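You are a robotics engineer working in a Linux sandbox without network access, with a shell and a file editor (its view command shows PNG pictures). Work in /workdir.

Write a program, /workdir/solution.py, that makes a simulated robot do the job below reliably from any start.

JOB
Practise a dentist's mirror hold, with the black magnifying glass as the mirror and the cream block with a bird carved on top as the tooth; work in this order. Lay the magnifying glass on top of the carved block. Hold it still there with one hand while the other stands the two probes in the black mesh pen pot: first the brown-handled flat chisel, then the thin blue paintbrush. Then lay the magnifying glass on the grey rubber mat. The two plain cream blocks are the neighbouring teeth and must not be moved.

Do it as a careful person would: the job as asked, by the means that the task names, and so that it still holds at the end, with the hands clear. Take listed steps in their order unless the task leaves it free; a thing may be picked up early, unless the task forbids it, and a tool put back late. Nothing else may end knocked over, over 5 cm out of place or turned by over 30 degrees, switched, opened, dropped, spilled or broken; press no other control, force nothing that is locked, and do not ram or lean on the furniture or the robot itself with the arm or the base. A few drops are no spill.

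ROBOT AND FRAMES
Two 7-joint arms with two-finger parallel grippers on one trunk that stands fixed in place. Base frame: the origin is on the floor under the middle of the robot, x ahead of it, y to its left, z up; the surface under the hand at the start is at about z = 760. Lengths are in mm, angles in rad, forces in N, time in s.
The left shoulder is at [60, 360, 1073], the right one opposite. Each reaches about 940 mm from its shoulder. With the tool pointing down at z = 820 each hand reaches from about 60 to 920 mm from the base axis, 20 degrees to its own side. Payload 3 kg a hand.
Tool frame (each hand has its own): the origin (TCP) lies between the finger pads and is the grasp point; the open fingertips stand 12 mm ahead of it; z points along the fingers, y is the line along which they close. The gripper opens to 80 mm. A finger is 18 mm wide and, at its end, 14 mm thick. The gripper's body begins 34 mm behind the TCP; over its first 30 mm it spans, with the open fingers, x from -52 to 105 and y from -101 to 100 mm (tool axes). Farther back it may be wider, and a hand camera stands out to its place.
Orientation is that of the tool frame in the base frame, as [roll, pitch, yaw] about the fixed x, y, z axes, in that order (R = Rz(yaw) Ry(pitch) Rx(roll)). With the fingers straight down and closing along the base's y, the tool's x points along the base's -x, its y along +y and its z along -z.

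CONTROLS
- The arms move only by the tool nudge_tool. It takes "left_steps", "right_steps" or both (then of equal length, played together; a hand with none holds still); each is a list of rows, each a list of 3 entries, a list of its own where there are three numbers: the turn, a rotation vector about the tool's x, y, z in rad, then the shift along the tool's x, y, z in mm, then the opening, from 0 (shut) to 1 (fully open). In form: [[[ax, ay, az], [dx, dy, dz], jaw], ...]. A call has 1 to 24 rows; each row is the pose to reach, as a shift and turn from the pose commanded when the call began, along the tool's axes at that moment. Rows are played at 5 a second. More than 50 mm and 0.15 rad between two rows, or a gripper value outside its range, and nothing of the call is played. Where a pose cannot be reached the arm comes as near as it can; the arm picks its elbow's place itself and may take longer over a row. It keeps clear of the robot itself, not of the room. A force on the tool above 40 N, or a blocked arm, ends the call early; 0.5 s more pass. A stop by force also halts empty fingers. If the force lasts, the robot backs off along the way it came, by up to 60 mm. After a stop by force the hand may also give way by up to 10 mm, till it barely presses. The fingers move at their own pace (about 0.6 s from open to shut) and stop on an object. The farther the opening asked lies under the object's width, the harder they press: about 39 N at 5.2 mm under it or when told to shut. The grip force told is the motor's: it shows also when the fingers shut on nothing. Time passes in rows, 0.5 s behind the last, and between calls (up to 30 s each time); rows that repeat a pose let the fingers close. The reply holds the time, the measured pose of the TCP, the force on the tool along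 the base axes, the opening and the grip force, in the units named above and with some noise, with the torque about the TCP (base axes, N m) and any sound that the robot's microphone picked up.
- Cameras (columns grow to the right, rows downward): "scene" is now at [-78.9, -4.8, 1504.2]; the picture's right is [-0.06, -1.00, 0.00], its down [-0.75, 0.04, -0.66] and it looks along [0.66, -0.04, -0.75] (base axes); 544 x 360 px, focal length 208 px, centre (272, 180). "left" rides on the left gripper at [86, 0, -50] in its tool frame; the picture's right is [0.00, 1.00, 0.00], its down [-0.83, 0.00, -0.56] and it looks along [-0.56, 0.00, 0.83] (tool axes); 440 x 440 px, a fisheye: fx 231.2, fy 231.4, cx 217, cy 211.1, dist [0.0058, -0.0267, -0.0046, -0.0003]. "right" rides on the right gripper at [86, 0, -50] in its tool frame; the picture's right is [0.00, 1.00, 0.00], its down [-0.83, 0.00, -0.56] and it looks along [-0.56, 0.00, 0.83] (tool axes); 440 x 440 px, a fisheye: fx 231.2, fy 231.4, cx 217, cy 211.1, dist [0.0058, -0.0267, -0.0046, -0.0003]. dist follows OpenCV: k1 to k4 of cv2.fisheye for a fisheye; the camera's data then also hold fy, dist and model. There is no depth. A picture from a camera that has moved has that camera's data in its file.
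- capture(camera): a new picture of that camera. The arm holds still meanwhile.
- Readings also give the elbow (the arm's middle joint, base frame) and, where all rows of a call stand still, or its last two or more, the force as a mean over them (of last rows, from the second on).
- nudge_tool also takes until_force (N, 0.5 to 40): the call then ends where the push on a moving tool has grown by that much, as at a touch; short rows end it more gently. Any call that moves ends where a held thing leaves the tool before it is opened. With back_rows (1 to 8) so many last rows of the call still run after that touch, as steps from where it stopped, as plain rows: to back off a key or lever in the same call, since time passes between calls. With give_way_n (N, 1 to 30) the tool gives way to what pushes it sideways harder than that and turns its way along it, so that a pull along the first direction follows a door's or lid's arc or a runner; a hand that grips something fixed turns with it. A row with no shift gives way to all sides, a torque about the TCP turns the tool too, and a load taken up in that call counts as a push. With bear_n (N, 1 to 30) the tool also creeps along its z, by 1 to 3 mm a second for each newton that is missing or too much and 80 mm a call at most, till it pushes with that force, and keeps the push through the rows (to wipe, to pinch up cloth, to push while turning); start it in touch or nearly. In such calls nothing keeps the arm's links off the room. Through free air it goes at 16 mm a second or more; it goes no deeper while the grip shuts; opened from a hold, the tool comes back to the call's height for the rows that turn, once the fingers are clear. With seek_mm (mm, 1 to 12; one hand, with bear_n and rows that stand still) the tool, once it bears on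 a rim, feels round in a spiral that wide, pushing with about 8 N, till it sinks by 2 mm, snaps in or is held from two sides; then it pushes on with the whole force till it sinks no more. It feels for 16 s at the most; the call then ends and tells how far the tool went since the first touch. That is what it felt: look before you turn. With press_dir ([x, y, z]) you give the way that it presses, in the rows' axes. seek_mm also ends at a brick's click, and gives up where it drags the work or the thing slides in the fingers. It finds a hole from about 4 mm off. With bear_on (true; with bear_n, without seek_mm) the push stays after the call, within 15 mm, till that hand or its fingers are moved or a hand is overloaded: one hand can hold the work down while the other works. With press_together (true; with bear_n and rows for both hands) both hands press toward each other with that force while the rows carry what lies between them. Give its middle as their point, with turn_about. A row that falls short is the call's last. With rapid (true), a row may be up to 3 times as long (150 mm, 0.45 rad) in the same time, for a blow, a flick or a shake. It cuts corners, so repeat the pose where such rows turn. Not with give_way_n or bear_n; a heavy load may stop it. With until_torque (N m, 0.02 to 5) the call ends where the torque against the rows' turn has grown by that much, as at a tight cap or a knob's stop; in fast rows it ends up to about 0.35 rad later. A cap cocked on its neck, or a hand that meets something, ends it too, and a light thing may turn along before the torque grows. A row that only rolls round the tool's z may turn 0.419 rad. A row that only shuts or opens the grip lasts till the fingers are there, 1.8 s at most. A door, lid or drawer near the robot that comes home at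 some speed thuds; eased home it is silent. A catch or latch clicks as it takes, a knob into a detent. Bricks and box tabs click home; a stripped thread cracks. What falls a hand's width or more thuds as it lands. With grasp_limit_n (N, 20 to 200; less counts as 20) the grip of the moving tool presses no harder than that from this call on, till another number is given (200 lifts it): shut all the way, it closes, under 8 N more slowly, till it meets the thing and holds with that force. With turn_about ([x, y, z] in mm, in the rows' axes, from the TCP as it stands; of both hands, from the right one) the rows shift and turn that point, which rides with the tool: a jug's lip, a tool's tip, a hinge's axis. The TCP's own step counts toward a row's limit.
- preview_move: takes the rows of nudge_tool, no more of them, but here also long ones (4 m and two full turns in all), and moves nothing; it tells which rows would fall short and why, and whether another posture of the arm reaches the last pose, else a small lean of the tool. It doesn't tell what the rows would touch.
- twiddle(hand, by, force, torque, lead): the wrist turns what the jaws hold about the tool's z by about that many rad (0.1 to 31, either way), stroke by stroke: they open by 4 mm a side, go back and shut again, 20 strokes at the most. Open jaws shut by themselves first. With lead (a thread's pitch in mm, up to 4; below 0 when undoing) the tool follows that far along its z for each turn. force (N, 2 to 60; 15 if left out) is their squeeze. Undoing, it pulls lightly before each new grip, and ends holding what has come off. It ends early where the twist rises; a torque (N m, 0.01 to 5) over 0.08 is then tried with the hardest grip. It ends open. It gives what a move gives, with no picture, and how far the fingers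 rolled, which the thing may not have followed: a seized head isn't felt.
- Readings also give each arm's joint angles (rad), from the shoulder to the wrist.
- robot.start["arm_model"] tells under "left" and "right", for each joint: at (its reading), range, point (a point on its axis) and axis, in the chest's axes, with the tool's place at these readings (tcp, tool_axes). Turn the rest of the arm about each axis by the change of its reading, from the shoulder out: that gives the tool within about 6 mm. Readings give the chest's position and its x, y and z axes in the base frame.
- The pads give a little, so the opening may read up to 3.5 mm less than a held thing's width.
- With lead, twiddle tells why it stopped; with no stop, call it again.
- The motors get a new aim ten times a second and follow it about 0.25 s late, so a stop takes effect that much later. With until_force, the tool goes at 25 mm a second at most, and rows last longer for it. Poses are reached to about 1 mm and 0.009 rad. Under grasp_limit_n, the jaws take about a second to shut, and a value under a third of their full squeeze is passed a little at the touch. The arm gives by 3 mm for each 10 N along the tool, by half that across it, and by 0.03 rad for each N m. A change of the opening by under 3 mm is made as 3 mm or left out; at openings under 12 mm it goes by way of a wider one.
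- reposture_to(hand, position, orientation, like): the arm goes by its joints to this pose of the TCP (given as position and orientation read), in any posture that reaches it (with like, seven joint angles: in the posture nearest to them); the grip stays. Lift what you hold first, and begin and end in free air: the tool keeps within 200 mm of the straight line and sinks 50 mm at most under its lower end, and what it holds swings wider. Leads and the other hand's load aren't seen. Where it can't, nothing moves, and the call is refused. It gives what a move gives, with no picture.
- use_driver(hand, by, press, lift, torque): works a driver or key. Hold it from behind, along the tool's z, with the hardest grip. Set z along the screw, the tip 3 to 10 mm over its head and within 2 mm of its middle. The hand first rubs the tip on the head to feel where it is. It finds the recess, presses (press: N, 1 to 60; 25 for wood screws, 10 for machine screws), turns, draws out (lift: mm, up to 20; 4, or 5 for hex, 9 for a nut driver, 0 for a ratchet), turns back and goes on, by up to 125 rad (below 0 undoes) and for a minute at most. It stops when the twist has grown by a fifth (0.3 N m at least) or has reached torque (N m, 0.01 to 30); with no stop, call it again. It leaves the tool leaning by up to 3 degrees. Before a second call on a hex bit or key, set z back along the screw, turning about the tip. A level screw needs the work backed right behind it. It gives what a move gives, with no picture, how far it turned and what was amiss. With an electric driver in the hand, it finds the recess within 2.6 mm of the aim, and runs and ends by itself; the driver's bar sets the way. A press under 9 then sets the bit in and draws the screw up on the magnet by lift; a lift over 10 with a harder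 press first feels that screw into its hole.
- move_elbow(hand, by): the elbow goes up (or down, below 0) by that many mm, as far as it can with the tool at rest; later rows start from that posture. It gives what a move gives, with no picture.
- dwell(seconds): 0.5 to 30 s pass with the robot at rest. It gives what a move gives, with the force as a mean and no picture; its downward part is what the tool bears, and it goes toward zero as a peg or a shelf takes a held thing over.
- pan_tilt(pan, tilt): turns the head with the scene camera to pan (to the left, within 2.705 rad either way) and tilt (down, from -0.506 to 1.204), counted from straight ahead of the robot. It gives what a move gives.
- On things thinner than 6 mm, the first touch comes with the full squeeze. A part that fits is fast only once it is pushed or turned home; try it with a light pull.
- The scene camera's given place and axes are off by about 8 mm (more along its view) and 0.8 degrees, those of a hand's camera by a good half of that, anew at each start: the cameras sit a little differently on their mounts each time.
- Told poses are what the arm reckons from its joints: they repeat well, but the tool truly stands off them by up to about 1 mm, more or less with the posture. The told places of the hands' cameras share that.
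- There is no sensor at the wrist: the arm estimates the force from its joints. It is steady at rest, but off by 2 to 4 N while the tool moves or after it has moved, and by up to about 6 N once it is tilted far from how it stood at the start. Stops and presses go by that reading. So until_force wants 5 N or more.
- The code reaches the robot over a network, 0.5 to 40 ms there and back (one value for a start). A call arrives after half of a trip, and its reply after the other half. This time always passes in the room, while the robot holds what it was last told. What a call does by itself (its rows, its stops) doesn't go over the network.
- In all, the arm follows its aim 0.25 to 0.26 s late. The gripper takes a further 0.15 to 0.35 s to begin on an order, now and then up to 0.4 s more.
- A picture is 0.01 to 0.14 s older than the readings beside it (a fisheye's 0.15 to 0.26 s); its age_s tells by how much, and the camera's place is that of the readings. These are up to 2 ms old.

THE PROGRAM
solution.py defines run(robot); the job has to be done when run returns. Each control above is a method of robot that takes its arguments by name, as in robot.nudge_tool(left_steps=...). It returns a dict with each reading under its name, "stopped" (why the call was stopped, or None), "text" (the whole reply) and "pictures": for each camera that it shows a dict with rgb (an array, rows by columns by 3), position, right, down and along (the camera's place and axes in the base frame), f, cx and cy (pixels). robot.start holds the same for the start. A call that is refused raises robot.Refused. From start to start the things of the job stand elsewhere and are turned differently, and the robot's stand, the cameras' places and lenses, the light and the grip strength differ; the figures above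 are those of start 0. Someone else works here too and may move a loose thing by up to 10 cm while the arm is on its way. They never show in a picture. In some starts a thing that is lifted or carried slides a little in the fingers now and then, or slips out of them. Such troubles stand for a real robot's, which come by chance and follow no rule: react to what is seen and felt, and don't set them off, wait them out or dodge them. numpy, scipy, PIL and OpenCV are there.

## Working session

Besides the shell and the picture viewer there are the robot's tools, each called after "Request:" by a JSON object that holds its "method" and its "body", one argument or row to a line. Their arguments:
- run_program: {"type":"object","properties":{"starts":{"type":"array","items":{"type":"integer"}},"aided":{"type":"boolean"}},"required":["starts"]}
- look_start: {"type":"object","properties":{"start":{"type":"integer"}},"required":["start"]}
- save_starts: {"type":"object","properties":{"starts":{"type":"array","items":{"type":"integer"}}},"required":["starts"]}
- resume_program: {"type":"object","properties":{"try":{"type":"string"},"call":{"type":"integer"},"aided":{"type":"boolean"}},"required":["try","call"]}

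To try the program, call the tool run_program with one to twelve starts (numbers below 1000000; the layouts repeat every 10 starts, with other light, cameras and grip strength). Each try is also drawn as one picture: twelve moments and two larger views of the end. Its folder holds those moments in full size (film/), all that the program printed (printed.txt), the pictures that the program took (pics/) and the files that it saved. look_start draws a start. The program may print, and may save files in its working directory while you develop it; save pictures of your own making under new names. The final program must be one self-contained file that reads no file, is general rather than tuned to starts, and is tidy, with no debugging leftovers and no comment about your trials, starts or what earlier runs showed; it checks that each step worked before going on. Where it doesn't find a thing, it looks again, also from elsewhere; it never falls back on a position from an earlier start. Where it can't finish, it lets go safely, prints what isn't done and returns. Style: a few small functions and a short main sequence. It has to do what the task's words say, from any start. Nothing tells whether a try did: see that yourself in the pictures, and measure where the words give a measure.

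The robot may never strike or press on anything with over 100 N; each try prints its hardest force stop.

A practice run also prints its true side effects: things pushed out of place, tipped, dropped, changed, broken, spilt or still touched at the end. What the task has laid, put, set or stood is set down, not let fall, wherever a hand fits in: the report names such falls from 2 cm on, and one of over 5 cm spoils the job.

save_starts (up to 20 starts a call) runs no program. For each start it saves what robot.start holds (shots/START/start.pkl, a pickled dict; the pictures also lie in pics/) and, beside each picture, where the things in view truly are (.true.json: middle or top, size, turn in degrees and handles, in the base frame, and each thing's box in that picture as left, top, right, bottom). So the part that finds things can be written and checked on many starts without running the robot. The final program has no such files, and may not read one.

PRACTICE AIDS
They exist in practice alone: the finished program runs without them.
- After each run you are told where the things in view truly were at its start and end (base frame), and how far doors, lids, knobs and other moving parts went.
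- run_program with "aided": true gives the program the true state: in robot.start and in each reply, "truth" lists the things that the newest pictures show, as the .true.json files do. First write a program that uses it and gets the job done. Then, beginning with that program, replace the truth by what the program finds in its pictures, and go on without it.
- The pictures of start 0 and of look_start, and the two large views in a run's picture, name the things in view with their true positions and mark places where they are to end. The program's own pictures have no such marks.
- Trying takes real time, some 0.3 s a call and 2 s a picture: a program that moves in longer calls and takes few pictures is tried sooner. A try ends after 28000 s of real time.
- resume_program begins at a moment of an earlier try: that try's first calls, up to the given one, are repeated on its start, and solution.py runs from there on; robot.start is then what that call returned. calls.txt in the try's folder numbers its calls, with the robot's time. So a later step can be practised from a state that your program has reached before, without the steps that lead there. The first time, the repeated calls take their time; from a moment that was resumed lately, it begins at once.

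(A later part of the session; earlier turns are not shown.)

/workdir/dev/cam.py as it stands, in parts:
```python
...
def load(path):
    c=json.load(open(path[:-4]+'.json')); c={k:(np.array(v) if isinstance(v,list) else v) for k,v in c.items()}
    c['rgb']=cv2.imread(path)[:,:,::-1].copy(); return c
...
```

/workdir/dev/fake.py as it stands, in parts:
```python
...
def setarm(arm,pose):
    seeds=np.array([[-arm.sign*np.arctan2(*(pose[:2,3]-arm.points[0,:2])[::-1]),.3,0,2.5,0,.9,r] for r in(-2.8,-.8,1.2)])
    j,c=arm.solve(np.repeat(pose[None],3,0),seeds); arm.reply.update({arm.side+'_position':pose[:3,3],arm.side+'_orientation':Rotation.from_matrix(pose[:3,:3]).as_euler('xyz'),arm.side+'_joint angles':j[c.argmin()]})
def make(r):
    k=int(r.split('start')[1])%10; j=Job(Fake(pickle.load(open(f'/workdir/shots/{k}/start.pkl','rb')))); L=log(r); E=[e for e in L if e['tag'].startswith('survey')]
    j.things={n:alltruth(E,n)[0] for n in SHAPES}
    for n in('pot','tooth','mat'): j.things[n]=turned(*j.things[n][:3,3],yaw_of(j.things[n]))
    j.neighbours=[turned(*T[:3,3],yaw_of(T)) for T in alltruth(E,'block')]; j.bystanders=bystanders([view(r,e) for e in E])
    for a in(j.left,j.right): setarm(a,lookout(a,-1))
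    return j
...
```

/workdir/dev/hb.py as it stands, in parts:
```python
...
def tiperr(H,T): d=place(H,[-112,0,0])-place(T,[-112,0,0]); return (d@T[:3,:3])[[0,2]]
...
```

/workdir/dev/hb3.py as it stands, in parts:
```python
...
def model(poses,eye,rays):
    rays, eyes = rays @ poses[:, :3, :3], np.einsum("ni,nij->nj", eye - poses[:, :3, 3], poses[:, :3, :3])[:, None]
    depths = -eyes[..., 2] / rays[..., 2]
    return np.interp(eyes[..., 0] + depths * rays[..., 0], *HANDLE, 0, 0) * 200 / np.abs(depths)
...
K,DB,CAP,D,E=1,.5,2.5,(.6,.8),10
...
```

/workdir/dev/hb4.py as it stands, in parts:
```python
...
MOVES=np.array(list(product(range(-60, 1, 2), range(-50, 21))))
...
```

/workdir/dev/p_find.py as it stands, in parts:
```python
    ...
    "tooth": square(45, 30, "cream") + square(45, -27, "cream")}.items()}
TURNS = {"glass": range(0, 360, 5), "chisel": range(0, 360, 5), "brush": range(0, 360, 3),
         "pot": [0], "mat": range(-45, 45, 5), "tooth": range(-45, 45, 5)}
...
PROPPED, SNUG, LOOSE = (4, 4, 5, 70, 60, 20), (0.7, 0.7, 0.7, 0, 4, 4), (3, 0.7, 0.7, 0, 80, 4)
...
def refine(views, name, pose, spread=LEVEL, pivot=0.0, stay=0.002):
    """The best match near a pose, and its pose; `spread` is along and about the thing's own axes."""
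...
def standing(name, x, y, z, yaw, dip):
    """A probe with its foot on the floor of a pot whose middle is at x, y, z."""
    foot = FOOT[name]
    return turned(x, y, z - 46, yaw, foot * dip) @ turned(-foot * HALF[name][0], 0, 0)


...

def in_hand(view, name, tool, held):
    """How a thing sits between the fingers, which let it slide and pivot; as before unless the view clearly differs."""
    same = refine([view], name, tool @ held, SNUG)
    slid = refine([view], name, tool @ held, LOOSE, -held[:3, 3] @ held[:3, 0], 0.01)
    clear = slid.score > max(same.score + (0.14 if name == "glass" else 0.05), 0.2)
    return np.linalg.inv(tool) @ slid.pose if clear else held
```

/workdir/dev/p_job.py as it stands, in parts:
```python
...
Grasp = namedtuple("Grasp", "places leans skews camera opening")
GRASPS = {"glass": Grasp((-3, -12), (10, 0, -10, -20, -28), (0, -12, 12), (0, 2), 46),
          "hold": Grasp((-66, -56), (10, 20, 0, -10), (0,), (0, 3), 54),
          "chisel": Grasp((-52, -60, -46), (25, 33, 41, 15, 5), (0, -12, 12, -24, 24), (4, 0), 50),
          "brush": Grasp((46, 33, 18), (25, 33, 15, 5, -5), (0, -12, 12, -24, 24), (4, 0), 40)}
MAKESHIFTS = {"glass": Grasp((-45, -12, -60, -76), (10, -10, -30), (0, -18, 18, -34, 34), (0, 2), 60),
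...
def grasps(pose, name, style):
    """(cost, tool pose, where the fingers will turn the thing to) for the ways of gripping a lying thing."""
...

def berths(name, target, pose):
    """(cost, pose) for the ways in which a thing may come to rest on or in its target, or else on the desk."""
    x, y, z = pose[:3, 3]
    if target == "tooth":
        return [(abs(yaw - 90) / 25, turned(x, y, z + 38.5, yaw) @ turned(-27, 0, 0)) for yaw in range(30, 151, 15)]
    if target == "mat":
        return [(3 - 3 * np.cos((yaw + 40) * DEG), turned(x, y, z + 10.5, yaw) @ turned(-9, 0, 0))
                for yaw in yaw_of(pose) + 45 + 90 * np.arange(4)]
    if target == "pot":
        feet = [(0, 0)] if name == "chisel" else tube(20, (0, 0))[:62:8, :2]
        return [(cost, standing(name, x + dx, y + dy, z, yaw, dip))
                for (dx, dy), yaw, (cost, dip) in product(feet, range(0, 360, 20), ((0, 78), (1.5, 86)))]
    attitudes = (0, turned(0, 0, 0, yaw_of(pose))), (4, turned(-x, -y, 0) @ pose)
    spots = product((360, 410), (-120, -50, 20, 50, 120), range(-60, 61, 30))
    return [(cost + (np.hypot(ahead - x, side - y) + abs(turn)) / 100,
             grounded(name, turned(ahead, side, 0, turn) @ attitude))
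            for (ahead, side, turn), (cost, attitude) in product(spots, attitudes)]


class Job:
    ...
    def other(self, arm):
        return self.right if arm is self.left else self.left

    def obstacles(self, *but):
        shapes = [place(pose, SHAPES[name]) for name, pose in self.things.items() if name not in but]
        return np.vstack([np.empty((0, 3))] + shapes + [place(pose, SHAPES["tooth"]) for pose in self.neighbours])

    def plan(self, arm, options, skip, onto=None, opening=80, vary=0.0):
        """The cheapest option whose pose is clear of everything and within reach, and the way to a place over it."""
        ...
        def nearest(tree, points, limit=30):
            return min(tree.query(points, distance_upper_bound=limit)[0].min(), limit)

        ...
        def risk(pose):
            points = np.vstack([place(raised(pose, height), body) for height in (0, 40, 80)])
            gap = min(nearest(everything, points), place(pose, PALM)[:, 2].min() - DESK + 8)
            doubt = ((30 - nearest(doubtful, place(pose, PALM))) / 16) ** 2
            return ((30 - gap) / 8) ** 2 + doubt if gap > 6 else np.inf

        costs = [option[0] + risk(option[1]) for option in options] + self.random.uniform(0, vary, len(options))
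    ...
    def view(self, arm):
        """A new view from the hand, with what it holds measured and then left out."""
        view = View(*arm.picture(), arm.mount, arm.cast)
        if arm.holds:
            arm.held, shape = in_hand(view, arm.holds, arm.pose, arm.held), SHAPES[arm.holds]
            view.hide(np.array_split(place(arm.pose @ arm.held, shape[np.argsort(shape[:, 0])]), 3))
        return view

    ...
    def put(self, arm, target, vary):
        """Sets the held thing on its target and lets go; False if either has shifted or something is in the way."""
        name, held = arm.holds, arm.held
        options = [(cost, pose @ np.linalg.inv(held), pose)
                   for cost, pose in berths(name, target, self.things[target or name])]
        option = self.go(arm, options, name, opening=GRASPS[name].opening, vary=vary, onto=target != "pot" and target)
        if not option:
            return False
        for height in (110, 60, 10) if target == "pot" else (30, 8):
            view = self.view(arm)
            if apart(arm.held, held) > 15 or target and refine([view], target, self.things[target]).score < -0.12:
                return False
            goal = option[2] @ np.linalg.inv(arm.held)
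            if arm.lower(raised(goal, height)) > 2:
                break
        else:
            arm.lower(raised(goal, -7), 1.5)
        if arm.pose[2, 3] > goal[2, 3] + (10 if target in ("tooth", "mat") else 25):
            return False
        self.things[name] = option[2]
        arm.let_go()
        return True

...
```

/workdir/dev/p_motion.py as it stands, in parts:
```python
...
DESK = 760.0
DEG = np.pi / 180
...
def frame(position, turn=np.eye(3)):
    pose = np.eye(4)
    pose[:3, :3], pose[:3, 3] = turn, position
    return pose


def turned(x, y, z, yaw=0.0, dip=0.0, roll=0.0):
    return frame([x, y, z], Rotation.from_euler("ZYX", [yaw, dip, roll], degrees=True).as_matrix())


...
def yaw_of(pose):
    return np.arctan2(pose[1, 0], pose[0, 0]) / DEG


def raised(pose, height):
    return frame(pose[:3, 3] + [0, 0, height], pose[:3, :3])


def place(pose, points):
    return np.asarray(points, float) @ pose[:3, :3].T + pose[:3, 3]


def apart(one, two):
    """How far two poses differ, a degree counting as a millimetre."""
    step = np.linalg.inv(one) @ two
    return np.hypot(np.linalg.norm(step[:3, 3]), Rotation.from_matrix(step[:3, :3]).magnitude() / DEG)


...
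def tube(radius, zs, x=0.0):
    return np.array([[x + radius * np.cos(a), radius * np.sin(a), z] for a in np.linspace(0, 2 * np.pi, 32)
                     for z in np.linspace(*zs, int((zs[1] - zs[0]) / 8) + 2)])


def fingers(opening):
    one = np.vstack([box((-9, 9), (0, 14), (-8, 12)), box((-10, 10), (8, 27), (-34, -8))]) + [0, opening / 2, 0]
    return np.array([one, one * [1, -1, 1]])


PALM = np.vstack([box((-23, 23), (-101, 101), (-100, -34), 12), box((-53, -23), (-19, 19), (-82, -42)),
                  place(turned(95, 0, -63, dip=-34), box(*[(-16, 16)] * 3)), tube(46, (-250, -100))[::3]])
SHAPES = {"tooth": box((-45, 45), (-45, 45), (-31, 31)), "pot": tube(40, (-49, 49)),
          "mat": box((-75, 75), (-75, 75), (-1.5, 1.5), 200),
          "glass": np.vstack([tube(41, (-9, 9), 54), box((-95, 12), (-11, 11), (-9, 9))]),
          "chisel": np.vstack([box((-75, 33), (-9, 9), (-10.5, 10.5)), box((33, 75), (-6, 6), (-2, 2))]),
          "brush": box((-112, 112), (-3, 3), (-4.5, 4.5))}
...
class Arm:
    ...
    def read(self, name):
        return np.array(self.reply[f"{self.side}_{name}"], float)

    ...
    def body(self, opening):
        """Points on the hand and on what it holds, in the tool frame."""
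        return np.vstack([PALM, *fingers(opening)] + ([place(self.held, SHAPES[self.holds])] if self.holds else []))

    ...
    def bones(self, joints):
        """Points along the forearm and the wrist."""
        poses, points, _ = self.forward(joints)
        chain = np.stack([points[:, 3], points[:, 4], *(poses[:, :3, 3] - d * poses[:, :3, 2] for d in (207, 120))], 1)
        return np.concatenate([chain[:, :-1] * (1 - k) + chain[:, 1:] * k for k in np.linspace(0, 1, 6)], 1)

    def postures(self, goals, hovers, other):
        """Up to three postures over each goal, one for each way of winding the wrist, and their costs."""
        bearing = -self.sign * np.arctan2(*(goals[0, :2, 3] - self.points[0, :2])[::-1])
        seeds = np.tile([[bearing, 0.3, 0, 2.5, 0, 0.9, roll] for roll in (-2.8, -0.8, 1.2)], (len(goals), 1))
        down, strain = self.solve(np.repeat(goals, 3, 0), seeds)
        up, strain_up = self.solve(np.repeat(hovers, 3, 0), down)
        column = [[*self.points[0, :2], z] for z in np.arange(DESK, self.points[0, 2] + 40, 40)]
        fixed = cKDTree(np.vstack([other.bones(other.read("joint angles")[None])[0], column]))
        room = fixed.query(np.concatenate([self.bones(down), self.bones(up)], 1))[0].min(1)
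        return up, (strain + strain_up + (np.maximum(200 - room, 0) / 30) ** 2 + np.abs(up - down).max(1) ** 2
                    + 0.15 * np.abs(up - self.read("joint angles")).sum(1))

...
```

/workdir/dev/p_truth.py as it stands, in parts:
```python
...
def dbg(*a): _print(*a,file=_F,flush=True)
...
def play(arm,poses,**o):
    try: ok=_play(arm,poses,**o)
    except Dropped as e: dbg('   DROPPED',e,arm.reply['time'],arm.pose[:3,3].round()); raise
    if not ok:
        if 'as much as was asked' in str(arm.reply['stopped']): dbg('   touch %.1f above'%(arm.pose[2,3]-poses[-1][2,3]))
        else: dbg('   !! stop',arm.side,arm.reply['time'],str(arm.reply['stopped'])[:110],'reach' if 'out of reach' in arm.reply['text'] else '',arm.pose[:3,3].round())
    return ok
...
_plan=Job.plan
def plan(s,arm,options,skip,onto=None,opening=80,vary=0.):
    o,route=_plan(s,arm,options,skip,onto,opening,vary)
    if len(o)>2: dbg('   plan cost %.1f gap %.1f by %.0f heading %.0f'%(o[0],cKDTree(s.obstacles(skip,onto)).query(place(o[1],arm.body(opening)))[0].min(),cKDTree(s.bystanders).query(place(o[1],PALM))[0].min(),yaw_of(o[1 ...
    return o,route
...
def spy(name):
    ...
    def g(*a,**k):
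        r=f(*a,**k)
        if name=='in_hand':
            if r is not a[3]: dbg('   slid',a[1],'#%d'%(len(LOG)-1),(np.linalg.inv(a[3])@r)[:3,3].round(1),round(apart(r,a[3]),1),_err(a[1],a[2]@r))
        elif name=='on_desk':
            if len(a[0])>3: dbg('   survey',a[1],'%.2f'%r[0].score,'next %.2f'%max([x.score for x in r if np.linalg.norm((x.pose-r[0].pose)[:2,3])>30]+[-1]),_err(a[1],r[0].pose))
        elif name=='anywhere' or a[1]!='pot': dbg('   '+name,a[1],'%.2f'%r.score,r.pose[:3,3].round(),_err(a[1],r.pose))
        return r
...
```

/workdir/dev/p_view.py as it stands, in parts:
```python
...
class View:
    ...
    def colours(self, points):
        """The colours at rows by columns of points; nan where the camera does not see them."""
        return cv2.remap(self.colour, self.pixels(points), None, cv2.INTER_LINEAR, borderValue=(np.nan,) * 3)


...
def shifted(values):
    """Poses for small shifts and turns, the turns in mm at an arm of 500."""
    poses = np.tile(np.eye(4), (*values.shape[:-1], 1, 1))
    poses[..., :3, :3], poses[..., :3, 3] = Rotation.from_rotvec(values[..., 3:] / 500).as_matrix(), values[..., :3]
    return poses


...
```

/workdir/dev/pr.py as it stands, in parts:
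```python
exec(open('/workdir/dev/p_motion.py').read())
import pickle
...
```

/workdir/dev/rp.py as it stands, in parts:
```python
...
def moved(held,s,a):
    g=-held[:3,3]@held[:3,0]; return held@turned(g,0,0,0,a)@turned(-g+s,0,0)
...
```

```bash
cd /workdir; cat > dev/hb5.py <<'EOF'
exec(open('/workdir/dev/hb4.py').read().split("def held_brush")[0])
D_=pickle.load(open('/tmp/hb.pkl','rb'))
def prep(held,m):
    grip = -held[:3, 3] @ held[:3, 0]
    poses = held @ turned(grip,0,0) @ shifted(np.outer(MOVES[:,1],[0,0,0,0,500*DEG,0])) @ shifted(np.outer(MOVES[:,0]-grip,[1,0,0,0,0,0]))
    ok=np.isfinite(m[2]); keep=(MOVES[:,0]>=-24)&(MOVES[:,1]>-36)
    return poses[keep],np.float32(model(poses[keep],*m[:2])[:,ok]),np.float32(m[2][ok]),MOVES[keep]
C=[]
for r,h0,seq in D_:
    for i,(k,m,tool,T) in enumerate(seq):
        if T is None or r[-3:]=='t12': continue
        if apart(T,h0)<3.5: C+=[(0,prep(h0,m),h0)]+([(d,prep(moved(h0,0,d),m),h0) for d in(10,20)] if i==0 else [])
        elif i==0 and r[-3:] in('t18','t29') or i==1 and r[-3:]=='t23': C+=[(-d,prep(moved(T,0,d),m),T) for d in(6,10,14)]
def ev(K,DB,CAP,Z,Dp,E):
    out={}
    for d,(poses,w,widths,mv),T in C:
        w=w*K; mis=(np.clip(np.abs(w-widths)-DB*w,0,CAP)+Z*((w>0)!=(widths>0))).sum(1)
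        out.setdefault(d,[]).append(abs(tiperr(poses[np.argmin(mis+np.abs(mv)@(.5,Dp)+E*mv.any(1))],T)[1]))
    return {d:(round(float(np.mean(x)),1),round(float(np.max(x)))) for d,x in out.items()}
res=[(ev(*P),P) for P in product((.84,),(.15,.2,.25),(.7,1.2),(0,1,2.5),(.3,.7),(4,10))]
res.sort(key=lambda x:8*x[0][0][0]+x[0][0][1]/4+sum(v[0] for d,v in x[0].items() if d)/3)
print(len(C))
for x in res[:6]: print(x)
EOF
python dev/hb5.py
```

```text
150
({0: (0.0, 0), 10: (11.3, 28), 20: (7.5, 17), -6: (17.0, 17), -10: (2.2, 3), -14: (2.4, 4)}, (0.84, 0.15, 0.7, 0, 0.3, 10))
({0: (0.4, 11), 10: (9.6, 27), 20: (8.9, 20), -6: (2.0, 3), -10: (2.2, 3), -14: (2.4, 4)}, (0.84, 0.15, 0.7, 0, 0.7, 4))
({0: (0.0, 0), 10: (13.2, 28), 20: (8.9, 20), -6: (17.0, 17), -10: (2.2, 3), -14: (2.4, 4)}, (0.84, 0.15, 0.7, 0, 0.7, 10))
({0: (0.3, 14), 10: (8.6, 27), 20: (7.2, 15), -6: (6.7, 17), -10: (2.2, 3), -14: (2.4, 4)}, (0.84, 0.15, 1.2, 0, 0.3, 10))
({0: (0.7, 14), 10: (7.8, 27), 20: (7.5, 17), -6: (2.0, 3), -10: (2.2, 3), -14: (2.4, 4)}, (0.84, 0.15, 0.7, 0, 0.3, 4))
({0: (0.0, 0), 10: (11.4, 28), 20: (7.6, 17), -6: (6.7, 17), -10: (10.6, 29), -14: (14.5, 40)}, (0.84, 0.15, 0.7, 1, 0.3, 10))
```

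```bash
cd /workdir && cat > dev/sub.py <<'EOF'
def sub(p,pairs):
    s=open(p).read()
    for a,b in pairs:
        assert s.count(a)==1,(p,a)
        s=s.replace(a,b)
    open(p,'w').write(s)
EOF
python - <<'EOF'
exec(open('dev/sub.py').read())
sub('dev/p_find.py',[
('''def in_hand(view, name, tool, held):
    """How a thing sits between the fingers, which let it slide and pivot; as before unless the view clearly differs."""
    same = refine([view], name, tool @ held, SNUG)
''','''def blue_widths(view, tool, eye, rays):
    """How wide a blue stripe looks at 100 mm along each ray in the tool's frame; nan against a blue ground."""
    blue = view.colours(place(tool, eye + 100 * rays[:, None] + np.linspace((0, -13, 0), (0, 13, 0), 105)))[..., 1]
    ground, peak = blue[:, [0, -1]].max(1), blue[:, 36:-36].max(1)
    level = np.percentile(np.nan_to_num(peak), 78)
    there = peak > np.maximum(ground + 0.12, level - 0.6 - rays[:, 0] / 3)
    return np.where(ground < level - 0.2, there * (blue > (peak + ground)[:, None] / 2).sum(1) / 4, np.nan)


def brush_in_hand(view, tool, held):
    """The slide and pivot under which the brush's handle looks as wide as it does, down the middle of the view."""
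    eye, angles = place(np.linalg.inv(tool), view.camera[:3, 3]) * [1, 0, 1], np.arange(-50, 20, 0.5) * DEG
    rays = np.stack([np.sin(angles), 0 * angles, np.cos(angles)], 1)
    grip, moves = -held[:3, 3] @ held[:3, 0], np.array(list(product(range(-60, 1, 2), range(-50, 21))))
    poses = held @ np.array([turned(grip, 0, 0, dip=pivot) @ frame([slide - grip, 0, 0]) for slide, pivot in moves])
    ways, eyes = rays @ poses[:, :3, :3], (eye - poses[:, None, :3, 3]) @ poses[:, :3, :3]
    depths = -eyes[..., 2] / ways[..., 2]
    widths = 200 * np.interp(eyes[..., 0] + depths * ways[..., 0], *BLUE_RADII, 0, 0) / np.abs(depths)
    misfit = np.nansum(np.clip(np.abs(widths - blue_widths(view, tool, eye, rays)) - 0.15 * widths, 0, 0.9), 1)
    return poses[np.argmin(misfit + np.abs(moves) @ (0.5, 0.4) + 8 * moves.any(1))]


def in_hand(view, name, tool, held):
    """How a thing sits between the fingers, which let it slide and pivot; as before unless the view clearly differs."""
    if name == "brush":
        return brush_in_hand(view, tool, held) if held[0, 0] < 0 else held
    same = refine([view], name, tool @ held, SNUG)
'''),
('''TURNS = {"glass"''','''BLUE_RADII = (-112, -107, -50, 20, 54), (1, 1.6, 3, 4, 3.5)
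TURNS = {"glass"''')])
sub('dev/p_motion.py',[
('''        fixed = cKDTree(np.vstack([other.bones(other.read("joint angles")[None])[0], column]))
        room = fixed.query(np.concatenate([self.bones(down), self.bones(up)], 1))[0].min(1)
''','''        bones = np.concatenate([self.bones(down), self.bones(up)], 1)
        room = np.minimum(cKDTree(other.bones(other.read("joint angles")[None])[0]).query(bones)[0] - 35,
                          cKDTree(column).query(bones)[0]).min(1)
''')])
sub('dev/p_job.py',[
('''Grasp((46, 33, 18), (25, 33, 15, 5, -5), (0, -12, 12, -24, 24), (4, 0), 40)''','''Grasp((42, 30, 18), (33, 25, 15, 5), (0, -12, 12, -24, 24), (12, 0), 40)'''),
('''def berths(name, target, pose):
    """(cost, pose) for the ways in which a thing may come to rest on or in its target, or else on the desk."""
    x, y, z = pose[:3, 3]
''','''def stances(name, things):
    """(cost, pose) for the ways of standing a probe in the pot: near its middle, and off the chisel's foot."""
    chisel = cKDTree(place(things["chisel"], np.linspace((-25, 0, 0), (75, 0, 0), 20))[:, :2])
    feet = [(0, 0)] if name == "chisel" else product((-9, 0, 9), (-20, -10, 0, 10, 20))
    for (along, across), yaw, dip in product(feet, range(0, 360, 20), (78, 86)):
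        x, y, z = place(turned(*things["pot"][:3, 3], yaw), [along, across, 0])
        crowding = max(0, 22 - chisel.query([x, y])[0])
        yield (dip - 78) / 5 + (along / 8) ** 2 + (across / 20) ** 2 + (crowding / 8) ** 2, standing(name, x, y, z, yaw, dip)


def berths(name, target, things):
    """(cost, pose) for the ways in which a thing may come to rest on or in its target, or else on the desk."""
    pose = things[target or name]
    x, y, z = pose[:3, 3]
'''),
('''        feet = [(0, 0)] if name == "chisel" else tube(20, (0, 0))[:62:8, :2]
        return [(cost, standing(name, x + dx, y + dy, z, yaw, dip))
                for (dx, dy), yaw, (cost, dip) in product(feet, range(0, 360, 20), ((0, 78), (1.5, 86)))]
    attitudes = (0, turned(0, 0, 0, yaw_of(pose))), (4, turned(-x, -y, 0) @ pose)
''','''        return stances(name, things)
    attitudes = [(abs(dip) / 2, turned(0, 0, 0, yaw_of(pose), dip)) for dip in range(-24, 25, 12)]
    attitudes.append((4, turned(-x, -y, 0) @ pose))
'''),
('''        options = [(cost, pose @ np.linalg.inv(held), pose)
                   for cost, pose in berths(name, target, self.things[target or name])]
''','''        options = [(cost, pose @ np.linalg.inv(held), pose) for cost, pose in berths(name, target, self.things)]
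'''),
('''        shapes = [place(pose, SHAPES[name]) for name, pose in self.things.items() if name not in but]
        return np.vstack([np.empty((0, 3))] + shapes + [place(pose, SHAPES["tooth"]) for pose in self.neighbours])
''','''        """Points on the things, leaving out what is down in the pot."""
        points = np.vstack([place(pose, SHAPES[name]) for name, pose in self.things.items() if name not in but]
                           + [place(pose, SHAPES["tooth"]) for pose in self.neighbours])
        x, y, z = (points - self.things["pot"][:3, 3]).T
        return points[(np.hypot(x, y) > 36) | (z > 55)]
'''),
('''            points = np.vstack([place(raised(pose, height), body) for height in (0, 40, 80)])
            gap = min(nearest(everything, points), place(pose, PALM)[:, 2].min() - DESK + 8)
            doubt = ((30 - nearest(doubtful, place(pose, PALM))) / 16) ** 2
            return ((30 - gap) / 8) ** 2 + doubt if gap > 6 else np.inf
''','''            gap = min(*(nearest(everything, place(raised(pose, height), body)) for height in (0, 40, 80)),
                      place(pose, PALM)[:, 2].min() - DESK + 8)
            doubt = ((30 - nearest(doubtful, place(pose, PALM))) / 16) ** 2
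            return ((30 - gap) / 8) ** 2 + doubt if gap > 6 else np.inf
''')])
sub('dev/p_truth.py',[
("if r is not a[3]: dbg","if apart(r,a[3])>.1: dbg"),
("    if not ok:\n","    if arm.read('elbow')[2]<1180 and arm.reply['time']>STATE.get('el',0): STATE['el']=arm.reply['time']+15; dbg('   !! elbow',arm.side,arm.reply['time'],arm.read('elbow').round())\n    if not ok:\n"),
("    o,route=_plan(s,arm,options,skip,onto,opening,vary)\n","    try: o,route=_plan(s,arm,options,skip,onto,opening,vary)\n    except Unreachable: dbg('   !! unreachable',arm.side,skip,len(options),arm.reply['time']); raise\n")])
EOF
cat > dev/rp4.py <<'EOF'
exec(open('/workdir/dev/fake.py').read())
hand=np.vstack([PALM,*fingers(40)]); rng=np.random.default_rng(1); T0=time.time()
for r in ['011_start10','011_start11']+[f'012_start{i}' for i in range(12,20)]:
    j=make(r); P=j.things['pot']; j.things['glass']=turned(*j.things['tooth'][:3,3]+[0,0,38.5],90)@turned(-27,0,0)
    o,_=j.plan(j.right,grasps(j.things['glass'],'glass',GRASPS['hold']),'glass',onto='tooth',opening=54); setarm(j.right,o[1]); out=[]
    for n in('chisel','brush'):
        o,_=j.plan(j.left,grasps(j.things[n],n,GRASPS[n]),n,onto='mat',opening=GRASPS[n].opening); held=np.linalg.inv(o[1])@j.things[n]@o[2]
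        out.append('%s c%.1f lean %.0f side %d at %.0f'%(n[0],o[0],np.arcsin(held[2,0])/DEG,np.sign(held[0,0]),-held[:3,3]@held[:3,0]))
    setarm(j.left,raised(o[1],60)); j.left.holds,j.left.held='brush',held; out.append('|')
    for k in range(6):
        yaw=rng.uniform(0,360); f,d=((-30,57),(-3,69))[k%2]; x,y,z=place(turned(*P[:3,3],yaw),[-f,0,0]); j.things['chisel']=C=standing('chisel',x,y,z,yaw,d)
        try:
            o,_=j.plan(j.left,[(c,p@np.linalg.inv(held),p) for c,p in berths('brush','pot',j.things)],'brush',opening=40)
            ft=place(np.linalg.inv(turned(*P[:3,3],yaw_of(o[2]))),place(o[2],[-112,0,0])); ch=cKDTree(place(C,SHAPES['chisel']))
            out.append('(%.0f,%.0f b%.0f h%.0f)'%(*ft[:2],*(min(ch.query(place(raised(o[1],h),b))[0].min() for h in(0,40,80)) for b in(place(held,SHAPES['brush']),hand))))
        except Unreachable: out.append('NONE')
    print(r[-2:],*out)
print(time.time()-T0)
EOF
python dev/rp4.py
```

```text
10 c c1.5 lean 15 side 1 at -46 b c7.7 lean -5 side -1 at 18 | (-9,-20 b1 h15) (0,20 b10 h16) (-0,20 b8 h19) (0,20 b10 h16) (0,-20 b3 h16) (0,-20 b11 h12)
11 c c0.4 lean 15 side 1 at -52 b c0.0 lean -33 side -1 at 42 | (-9,10 b1 h29) (-9,-10 b1 h20) (-9,-10 b1 h29) (-9,-10 b2 h37) (-9,10 b1 h29) (-9,-10 b2 h18)
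12 c c0.0 lean 25 side 1 at -52 b c0.8 lean -25 side -1 at 42 | (-9,-10 b1 h24) (0,20 b10 h23) (-9,-10 b1 h23) (-9,10 b1 h17) (-9,-10 b1 h43) (-0,-20 b12 h17)
13 c c1.2 lean 25 side 1 at -60 b c0.0 lean -33 side -1 at 42 | (-9,-10 b1 h21) (-9,10 b2 h35) (-9,10 b1 h28) (-9,10 b2 h37) (-9,-10 b1 h29) (-9,10 b2 h36)
14 c c3.2 lean 33 side 1 at -60 b c6.0 lean -5 side -1 at 18 | (-0,-20 b8 h20) (-0,20 b10 h13) (-9,-20 b2 h10) (-9,10 b2 h26) (0,-20 b6 h17) (-0,-20 b9 h18)
15 c c1.2 lean 25 side 1 at -60 b c0.0 lean -33 side -1 at 42 | (-9,-10 b0 h29) (-9,10 b2 h37) (-9,-10 b1 h26) (-9,10 b2 h19) (-9,-10 b1 h29) (-9,10 b2 h17)
16 c c1.0 lean 15 side 1 at -52 b c1.4 lean -15 side -1 at 42 | (0,20 b8 h33) (-0,-20 b10 h11) (-9,-10 b1 h18) (-9,-10 b2 h35) (-9,10 b1 h17) (-9,-10 b2 h37)
17 c c0.4 lean 15 side 1 at -52 b c0.3 lean -25 side -1 at 42 | (-9,10 b1 h23) (-9,10 b2 h36) (-9,10 b1 h23) (-9,10 b1 h17) (-9,-10 b1 h23) (0,20 b12 h16)
18 c c0.0 lean 25 side 1 at -52 b c2.2 lean -33 side -1 at 42 | (0,10 b2 h24) (-9,10 b1 h19) (-9,-10 b0 h29) (-9,10 b2 h19) (-9,-10 b1 h43) (-9,-10 b1 h20)
19 c c0.4 lean 15 side 1 at -52 b c0.0 lean -33 side -1 at 42 | (-9,10 b1 h44) (-9,-10 b2 h37) (-9,10 b1 h29) (-9,10 b1 h17) (-9,10 b1 h26) (-9,-10 b1 h20)
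89.59963512420654
```

```bash
cd /workdir && sed -i 's|(crowding / 8) \*\* 2|(crowding / 4) ** 2|' dev/p_job.py && cat > dev/rp5.py <<'EOF'
exec(open('/workdir/dev/fake.py').read())
for r in('011_start10','012_start14'):
    j=make(r); j.things['glass']=turned(*j.things['tooth'][:3,3]+[0,0,38.5],90)@turned(-27,0,0)
    o,_=j.plan(j.right,grasps(j.things['glass'],'glass',GRASPS['hold']),'glass',onto='tooth',opening=54); setarm(j.right,o[1]); B=j.things['brush']; print(r,B[:3,3].round(),round(yaw_of(B)))
    for lean in(33,25,15,5):
        row=[]
        for at,skew in product((42,18),(0,24,-24)):
            o=grasps(B,'brush',Grasp((at,),(lean,),(skew,),(12,0),40))[-1]; out=o[1][:2,3]-j.left.points[0,:2]
            h=raised(turned(*out*.7*max(0,320/np.linalg.norm(out)-1),0)@o[1],105)
            row.append('%.1f/g%.0f'%(j.left.postures(o[1][None],h[None],j.right)[1].min(),cKDTree(j.obstacles('brush')).query(place(o[1],j.left.body(40)))[0].min()))
        print(lean,*row)
EOF
python dev/rp5.py; python dev/rp4.py | cut -d'|' -f2 | head -10
```

```text
011_start10 [210. 317. 765.] -97
33 inf/g81 inf/g62 inf/g89 inf/g81 inf/g69 inf/g93
25 inf/g81 inf/g68 inf/g87 inf/g81 inf/g77 inf/g92
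15 inf/g81 inf/g79 inf/g85 inf/g83 inf/g90 inf/g91
5 inf/g82 inf/g92 inf/g84 inf/g87 inf/g105 19.9/g91
012_start14 [465.  34. 765.] -79
33 23.2/g2 21.0/g2 21.1/g2 16.3/g3 14.4/g3 14.6/g2
25 15.3/g2 14.2/g2 14.5/g1 10.0/g2 9.0/g2 9.2/g2
15 7.7/g2 7.0/g1 7.5/g1 4.2/g7 3.6/g8 4.0/g2
5 3.0/g2 2.7/g7 3.0/g3 1.1/g17 0.9/g20 1.1/g2
 (0,20 b7 h18) (0,-20 b9 h19) (-0,20 b8 h19) (0,-20 b9 h19) (0,-20 b3 h16) (-9,-20 b13 h17)
 (0,20 b6 h33) (-9,-20 b10 h17) (0,20 b8 h25) (0,20 b9 h26) (0,20 b6 h25) (-9,-20 b11 h18)
 (-9,-20 b4 h24) (0,20 b10 h23) (-0,-20 b4 h31) (-9,-20 b10 h14) (0,-20 b8 h34) (-9,-20 b11 h15)
 (0,20 b8 h35) (-0,20 b9 h27) (-0,20 b7 h25) (-0,20 b8 h28) (0,-20 b7 h25) (0,20 b9 h27)
 (-0,-20 b8 h20) (-0,20 b10 h13) (-9,-20 b3 h19) (-0,-20 b10 h16) (0,20 b8 h21) (-0,-20 b9 h18)
 (0,-20 b6 h25) (0,20 b8 h28) (0,20 b8 h25) (-9,20 b10 h19) (0,20 b8 h25) (-9,20 b11 h18)
 (0,20 b8 h33) (-9,20 b9 h9) (-9,-20 b7 h13) (0,20 b8 h29) (-9,20 b4 h17) (0,20 b9 h26)
 (0,20 b8 h19) (0,-20 b9 h26) (0,20 b6 h33) (-9,20 b10 h13) (0,20 b8 h19) (-9,20 b9 h16)
 (0,20 b8 h35) (-9,20 b10 h19) (-0,-20 b6 h25) (-9,20 b9 h21) (0,20 b7 h34) (-9,20 b9 h21)
 (0,-20 b8 h35) (0,-20 b9 h26) (-9,20 b3 h29) (0,20 b10 h23) (0,20 b5 h32) (-9,-20 b10 h17)
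```

```bash
cd /workdir && cat mk.sh && wc -l dev/p_*.py && cat dev/p_motion.py
```

```text
cd /workdir/dev; cat p_motion.py p_view.py p_find.py p_job.py $1 > ../solution.py; python -m pyflakes ../solution.py 2>/dev/null; python -c "import ast;ast.parse(open('../solution.py').read())"; wc ../solution.py
  162 dev/p_aided.py
   17 dev/p_exp.py
  233 dev/p_find.py
    6 dev/p_force.py
  362 dev/p_job.py
  237 dev/p_motion.py
   40 dev/p_oracle.py
   16 dev/p_tmp.py
   76 dev/p_truth.py
   91 dev/p_view.py
 1240 total
"""Dentist's mirror hold: the right hand lays and holds the magnifying glass, the left stands the probes.

Lengths are in mm. A thing's pose is that of its middle, with x toward the lens, the blade or the bristles.
"""
from collections import namedtuple
from contextlib import suppress
from itertools import combinations, product

import cv2
import numpy as np
from scipy.optimize import least_squares
from scipy.spatial import cKDTree
from scipy.spatial.transform import Rotation, Slerp

DESK = 760.0
DEG = np.pi / 180


class Failed(Exception):
    """A step that could not be brought off."""


class Unreachable(Failed):
    """No pose for a step is both clear and within reach."""


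class Missing(Failed):
    """A thing is nowhere to be seen."""


class Dropped(Failed):
    """The held thing has left the fingers."""


# Geometry

def frame(position, turn=np.eye(3)):
    pose = np.eye(4)
    pose[:3, :3], pose[:3, 3] = turn, position
    return pose


def turned(x, y, z, yaw=0.0, dip=0.0, roll=0.0):
    return frame([x, y, z], Rotation.from_euler("ZYX", [yaw, dip, roll], degrees=True).as_matrix())


def hand_pose(position, heading, lean=0.0):
    """Fingers down, with the camera facing `heading`; `lean` points the fingers that way too."""
    return turned(*position, heading, 180 - lean)


def yaw_of(pose):
    return np.arctan2(pose[1, 0], pose[0, 0]) / DEG


def raised(pose, height):
    return frame(pose[:3, 3] + [0, 0, height], pose[:3, :3])


def place(pose, points):
    return np.asarray(points, float) @ pose[:3, :3].T + pose[:3, 3]


def apart(one, two):
    """How far two poses differ, a degree counting as a millimetre."""
    step = np.linalg.inv(one) @ two
    return np.hypot(np.linalg.norm(step[:3, 3]), Rotation.from_matrix(step[:3, :3]).magnitude() / DEG)


def box(xs, ys, zs, step=8):
    """Points on the faces of a box."""
    axes = [np.linspace(a, b, int((b - a) / step) + 2) for a, b in (xs, ys, zs)]
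    points = np.stack(np.meshgrid(*axes), -1).reshape(-1, 3)
    return points[((points == points.min(0)) | (points == points.max(0))).any(1)]


def tube(radius, zs, x=0.0):
    return np.array([[x + radius * np.cos(a), radius * np.sin(a), z] for a in np.linspace(0, 2 * np.pi, 32)
                     for z in np.linspace(*zs, int((zs[1] - zs[0]) / 8) + 2)])


def fingers(opening):
    one = np.vstack([box((-9, 9), (0, 14), (-8, 12)), box((-10, 10), (8, 27), (-34, -8))]) + [0, opening / 2, 0]
    return np.array([one, one * [1, -1, 1]])


PALM = np.vstack([box((-23, 23), (-101, 101), (-100, -34), 12), box((-53, -23), (-19, 19), (-82, -42)),
                  place(turned(95, 0, -63, dip=-34), box(*[(-16, 16)] * 3)), tube(46, (-250, -100))[::3]])
SHAPES = {"tooth": box((-45, 45), (-45, 45), (-31, 31)), "pot": tube(40, (-49, 49)),
          "mat": box((-75, 75), (-75, 75), (-1.5, 1.5), 200),
          "glass": np.vstack([tube(41, (-9, 9), 54), box((-95, 12), (-11, 11), (-9, 9))]),
          "chisel": np.vstack([box((-75, 33), (-9, 9), (-10.5, 10.5)), box((33, 75), (-6, 6), (-2, 2))]),
          "brush": box((-112, 112), (-3, 3), (-4.5, 4.5))}
FOOT = {"glass": 1, "chisel": 1, "brush": -1}
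HALF = {name: shape.max(0) for name, shape in SHAPES.items()}


def grounded(name, pose):
    return raised(pose, DESK - place(pose, SHAPES[name])[:, 2].min())


# Arms

class Arm:
    """One arm: its readings, its kinematics and its moves."""

    def __init__(self, robot, side, readings):
        self.robot, self.side, self.sign = robot, side, 1 if side == "left" else -1
        self.reply, self.opening, self.mount, self.cast = readings, 80, np.eye(4), 0
        self.holds, self.held = None, None
        model = robot.start["arm_model"][side]
        chest = frame(robot.start["chest position"], np.array(robot.start["chest axes"]).T)
        self.at, self.limits = np.array(model["at"]), np.array(model["range"])
        self.points = place(chest, model["point"])
        self.axes = np.array(model["axis"]) @ chest[:3, :3].T
        self.axes /= np.linalg.norm(self.axes, axis=1, keepdims=True)
        self.tool = chest @ frame(model["tcp"], Rotation.from_matrix(np.array(model["tool_axes"]).T).as_matrix())

    def read(self, name):
        return np.array(self.reply[f"{self.side}_{name}"], float)

    @property
    def pose(self):
        return frame(self.read("position"), Rotation.from_euler("xyz", self.read("orientation")).as_matrix())

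    def body(self, opening):
        """Points on the hand and on what it holds, in the tool frame."""
        return np.vstack([PALM, *fingers(opening)] + ([place(self.held, SHAPES[self.holds])] if self.holds else []))

    def forward(self, joints):
        """Tool poses, joint points and joint axes for rows of joint angles."""
        motion = np.tile(np.eye(4), (len(joints), 1, 1))
        points, axes = [], []
        for point, axis, angle in zip(self.points, self.axes, (joints - self.at).T):
            points.append(motion[:, :3, :3] @ point + motion[:, :3, 3])
            axes.append(motion[:, :3, :3] @ axis)
            step = np.tile(np.eye(4), (len(joints), 1, 1))
            step[:, :3, :3] = Rotation.from_rotvec(angle[:, None] * axis).as_matrix()
            step[:, :3, 3] = point - step[:, :3, :3] @ point
            motion = motion @ step
        return motion @ self.tool, np.stack(points, 1), np.stack(axes, 1)

    def solve(self, goals, joints):
        """Elbow-up joint angles for the goals, and how strained each posture is (inf: out of reach)."""
        low, high = self.limits.T
        for turn in range(60):
            poses, points, axes = self.forward(joints)
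            twist = Rotation.from_matrix(goals[:, :3, :3] @ poses[:, :3, :3].transpose(0, 2, 1)).as_rotvec()
            miss = np.hstack([(goals[:, :3, 3] - poses[:, :3, 3]) / 400, twist])
            jacobian = np.concatenate([np.cross(axes, poses[:, None, :3, 3] - points) / 400, axes], 2)
            inverse = jacobian @ np.linalg.inv(jacobian.transpose(0, 2, 1) @ jacobian + 1e-3 * np.eye(6))
            crowding = np.maximum(low + 0.35 - joints, 0) - np.maximum(joints - high + 0.35, 0)
            ease = (crowding - joints * [0, 0, 0.15, 0, 0, 0, 0]) * (turn < 52)
            step = ease + np.einsum("nij,nj->ni", inverse, miss - np.einsum("nij,ni->nj", jacobian, ease))
            joints = np.clip(joints + step / np.maximum(1, 3 * np.abs(step).max(1, keepdims=True)), low, high)
        strain = (30 * (crowding ** 2).sum(1) + (np.maximum(1250 - points[:, 3, 2], 0) / 100) ** 2
                  + 4 * np.maximum(np.abs(joints[:, 4]) - 1.5, 0))
        fits = (np.abs(miss).max(1) < 0.005) & (np.minimum(joints - low, high - joints).min(1) > 0.04)
        return joints, np.where(fits, strain, np.inf)

    def bones(self, joints):
        """Points along the forearm and the wrist."""
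        poses, points, _ = self.forward(joints)
        chain = np.stack([points[:, 3], points[:, 4], *(poses[:, :3, 3] - d * poses[:, :3, 2] for d in (207, 120))], 1)
        return np.concatenate([chain[:, :-1] * (1 - k) + chain[:, 1:] * k for k in np.linspace(0, 1, 6)], 1)

    def postures(self, goals, hovers, other):
        """Up to three postures over each goal, one for each way of winding the wrist, and their costs."""
        bearing = -self.sign * np.arctan2(*(goals[0, :2, 3] - self.points[0, :2])[::-1])
        seeds = np.tile([[bearing, 0.3, 0, 2.5, 0, 0.9, roll] for roll in (-2.8, -0.8, 1.2)], (len(goals), 1))
        down, strain = self.solve(np.repeat(goals, 3, 0), seeds)
        up, strain_up = self.solve(np.repeat(hovers, 3, 0), down)
        column = [[*self.points[0, :2], z] for z in np.arange(DESK, self.points[0, 2] + 40, 40)]
        bones = np.concatenate([self.bones(down), self.bones(up)], 1)
        room = np.minimum(cKDTree(other.bones(other.read("joint angles")[None])[0]).query(bones)[0] - 35,
                          cKDTree(column).query(bones)[0]).min(1)
        return up, (strain + strain_up + (np.maximum(200 - room, 0) / 30) ** 2 + np.abs(up - down).max(1) ** 2
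                    + 0.15 * np.abs(up - self.read("joint angles")).sum(1))

    def sweep(self, joints):
        """The poses that the tool passes when the joints turn evenly to a posture."""
        start = self.solve(self.pose[None], self.read("joint angles")[None])[0][0]
        return self.forward(np.linspace(start, joints, 18))[0]

    def rows(self, poses):
        rows, last = [], np.zeros(3)
        for step in np.linalg.inv(self.pose) @ np.array(poses):
            turn = Rotation.from_matrix(step[:3, :3]).as_rotvec()
            if np.linalg.norm(turn - last) > np.pi:
                turn *= 1 - 2 * np.pi / np.linalg.norm(turn)
            rows.append([turn.tolist(), step[:3, 3].tolist(), self.opening / 80])
            last = turn
        return {f"{self.side}_steps": rows}

    def can(self, poses):
        return "short" not in self.robot.preview_move(**self.rows(poses))["text"]

    def play(self, poses, **options):
        self.reply.update(self.robot.nudge_tool(**self.rows(poses), **options))
        if self.holds and self.read("gripper_width") < 2:
            raise Dropped(f"the {self.holds} slipped from the fingers")
        return not self.reply["stopped"] and "out of reach" not in self.reply["text"]

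    def move(self, *poses, pace=36, **options):
        """Moves through the poses at `pace` mm a row; False where the move was stopped."""
        poses = np.array([self.pose, *poses])
        turns = Rotation.from_matrix(poses[:, :3, :3])
        legs = np.maximum(np.linalg.norm(np.diff(poses[:, :3, 3], axis=0), axis=1) / pace,
                          (turns[:-1].inv() * turns[1:]).magnitude() / 0.12)
        marks = np.cumsum([0, *(legs + 1e-3)])
        times = np.linspace(0, marks[-1], int(marks[-1]) + 2)[1:]
        path = [frame([np.interp(t, marks, axis) for axis in poses[:, :3, 3].T], turn)
                for t, turn in zip(times, Slerp(marks, turns)(times).as_matrix())]
        return all(self.play(path[first:first + 24], **options) for first in range(0, len(path), 24))

    def lower(self, goal, pace=5):
        """Sinks gently to the goal and returns by how much a touch, felt twice, kept it higher."""
        if not self.move(goal, pace=pace, until_force=6) and self.pose[2, 3] > goal[2, 3] + 12:
            self.move(raised(self.pose, 6))
            self.move(goal, pace=2, until_force=7)
        return self.pose[2, 3] - goal[2, 3]

    def grip(self, opening):
        self.opening, self.holds = opening, None
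        self.play([self.pose] * 2)

    def let_go(self):
        self.grip(min(80, self.read("gripper_width") + 30))
        self.move(self.pose @ turned(0, 0, -25), self.pose @ turned(0, 0, -60), pace=20)
        self.grip(80)

    def picture(self):
        """A picture from the settled hand, and the parts of the hand that stand in it."""
        self.reply.update(self.robot.dwell(seconds=0.5))
        parts = [box((-22, 22), (y, y + 26), (-70, -35)) for y in range(-104, 104, 26)]
        parts += list(fingers(self.read("gripper_width")))
        return self.robot.capture(camera=self.side)["pictures"][self.side], [place(self.pose, part) for part in parts]
```

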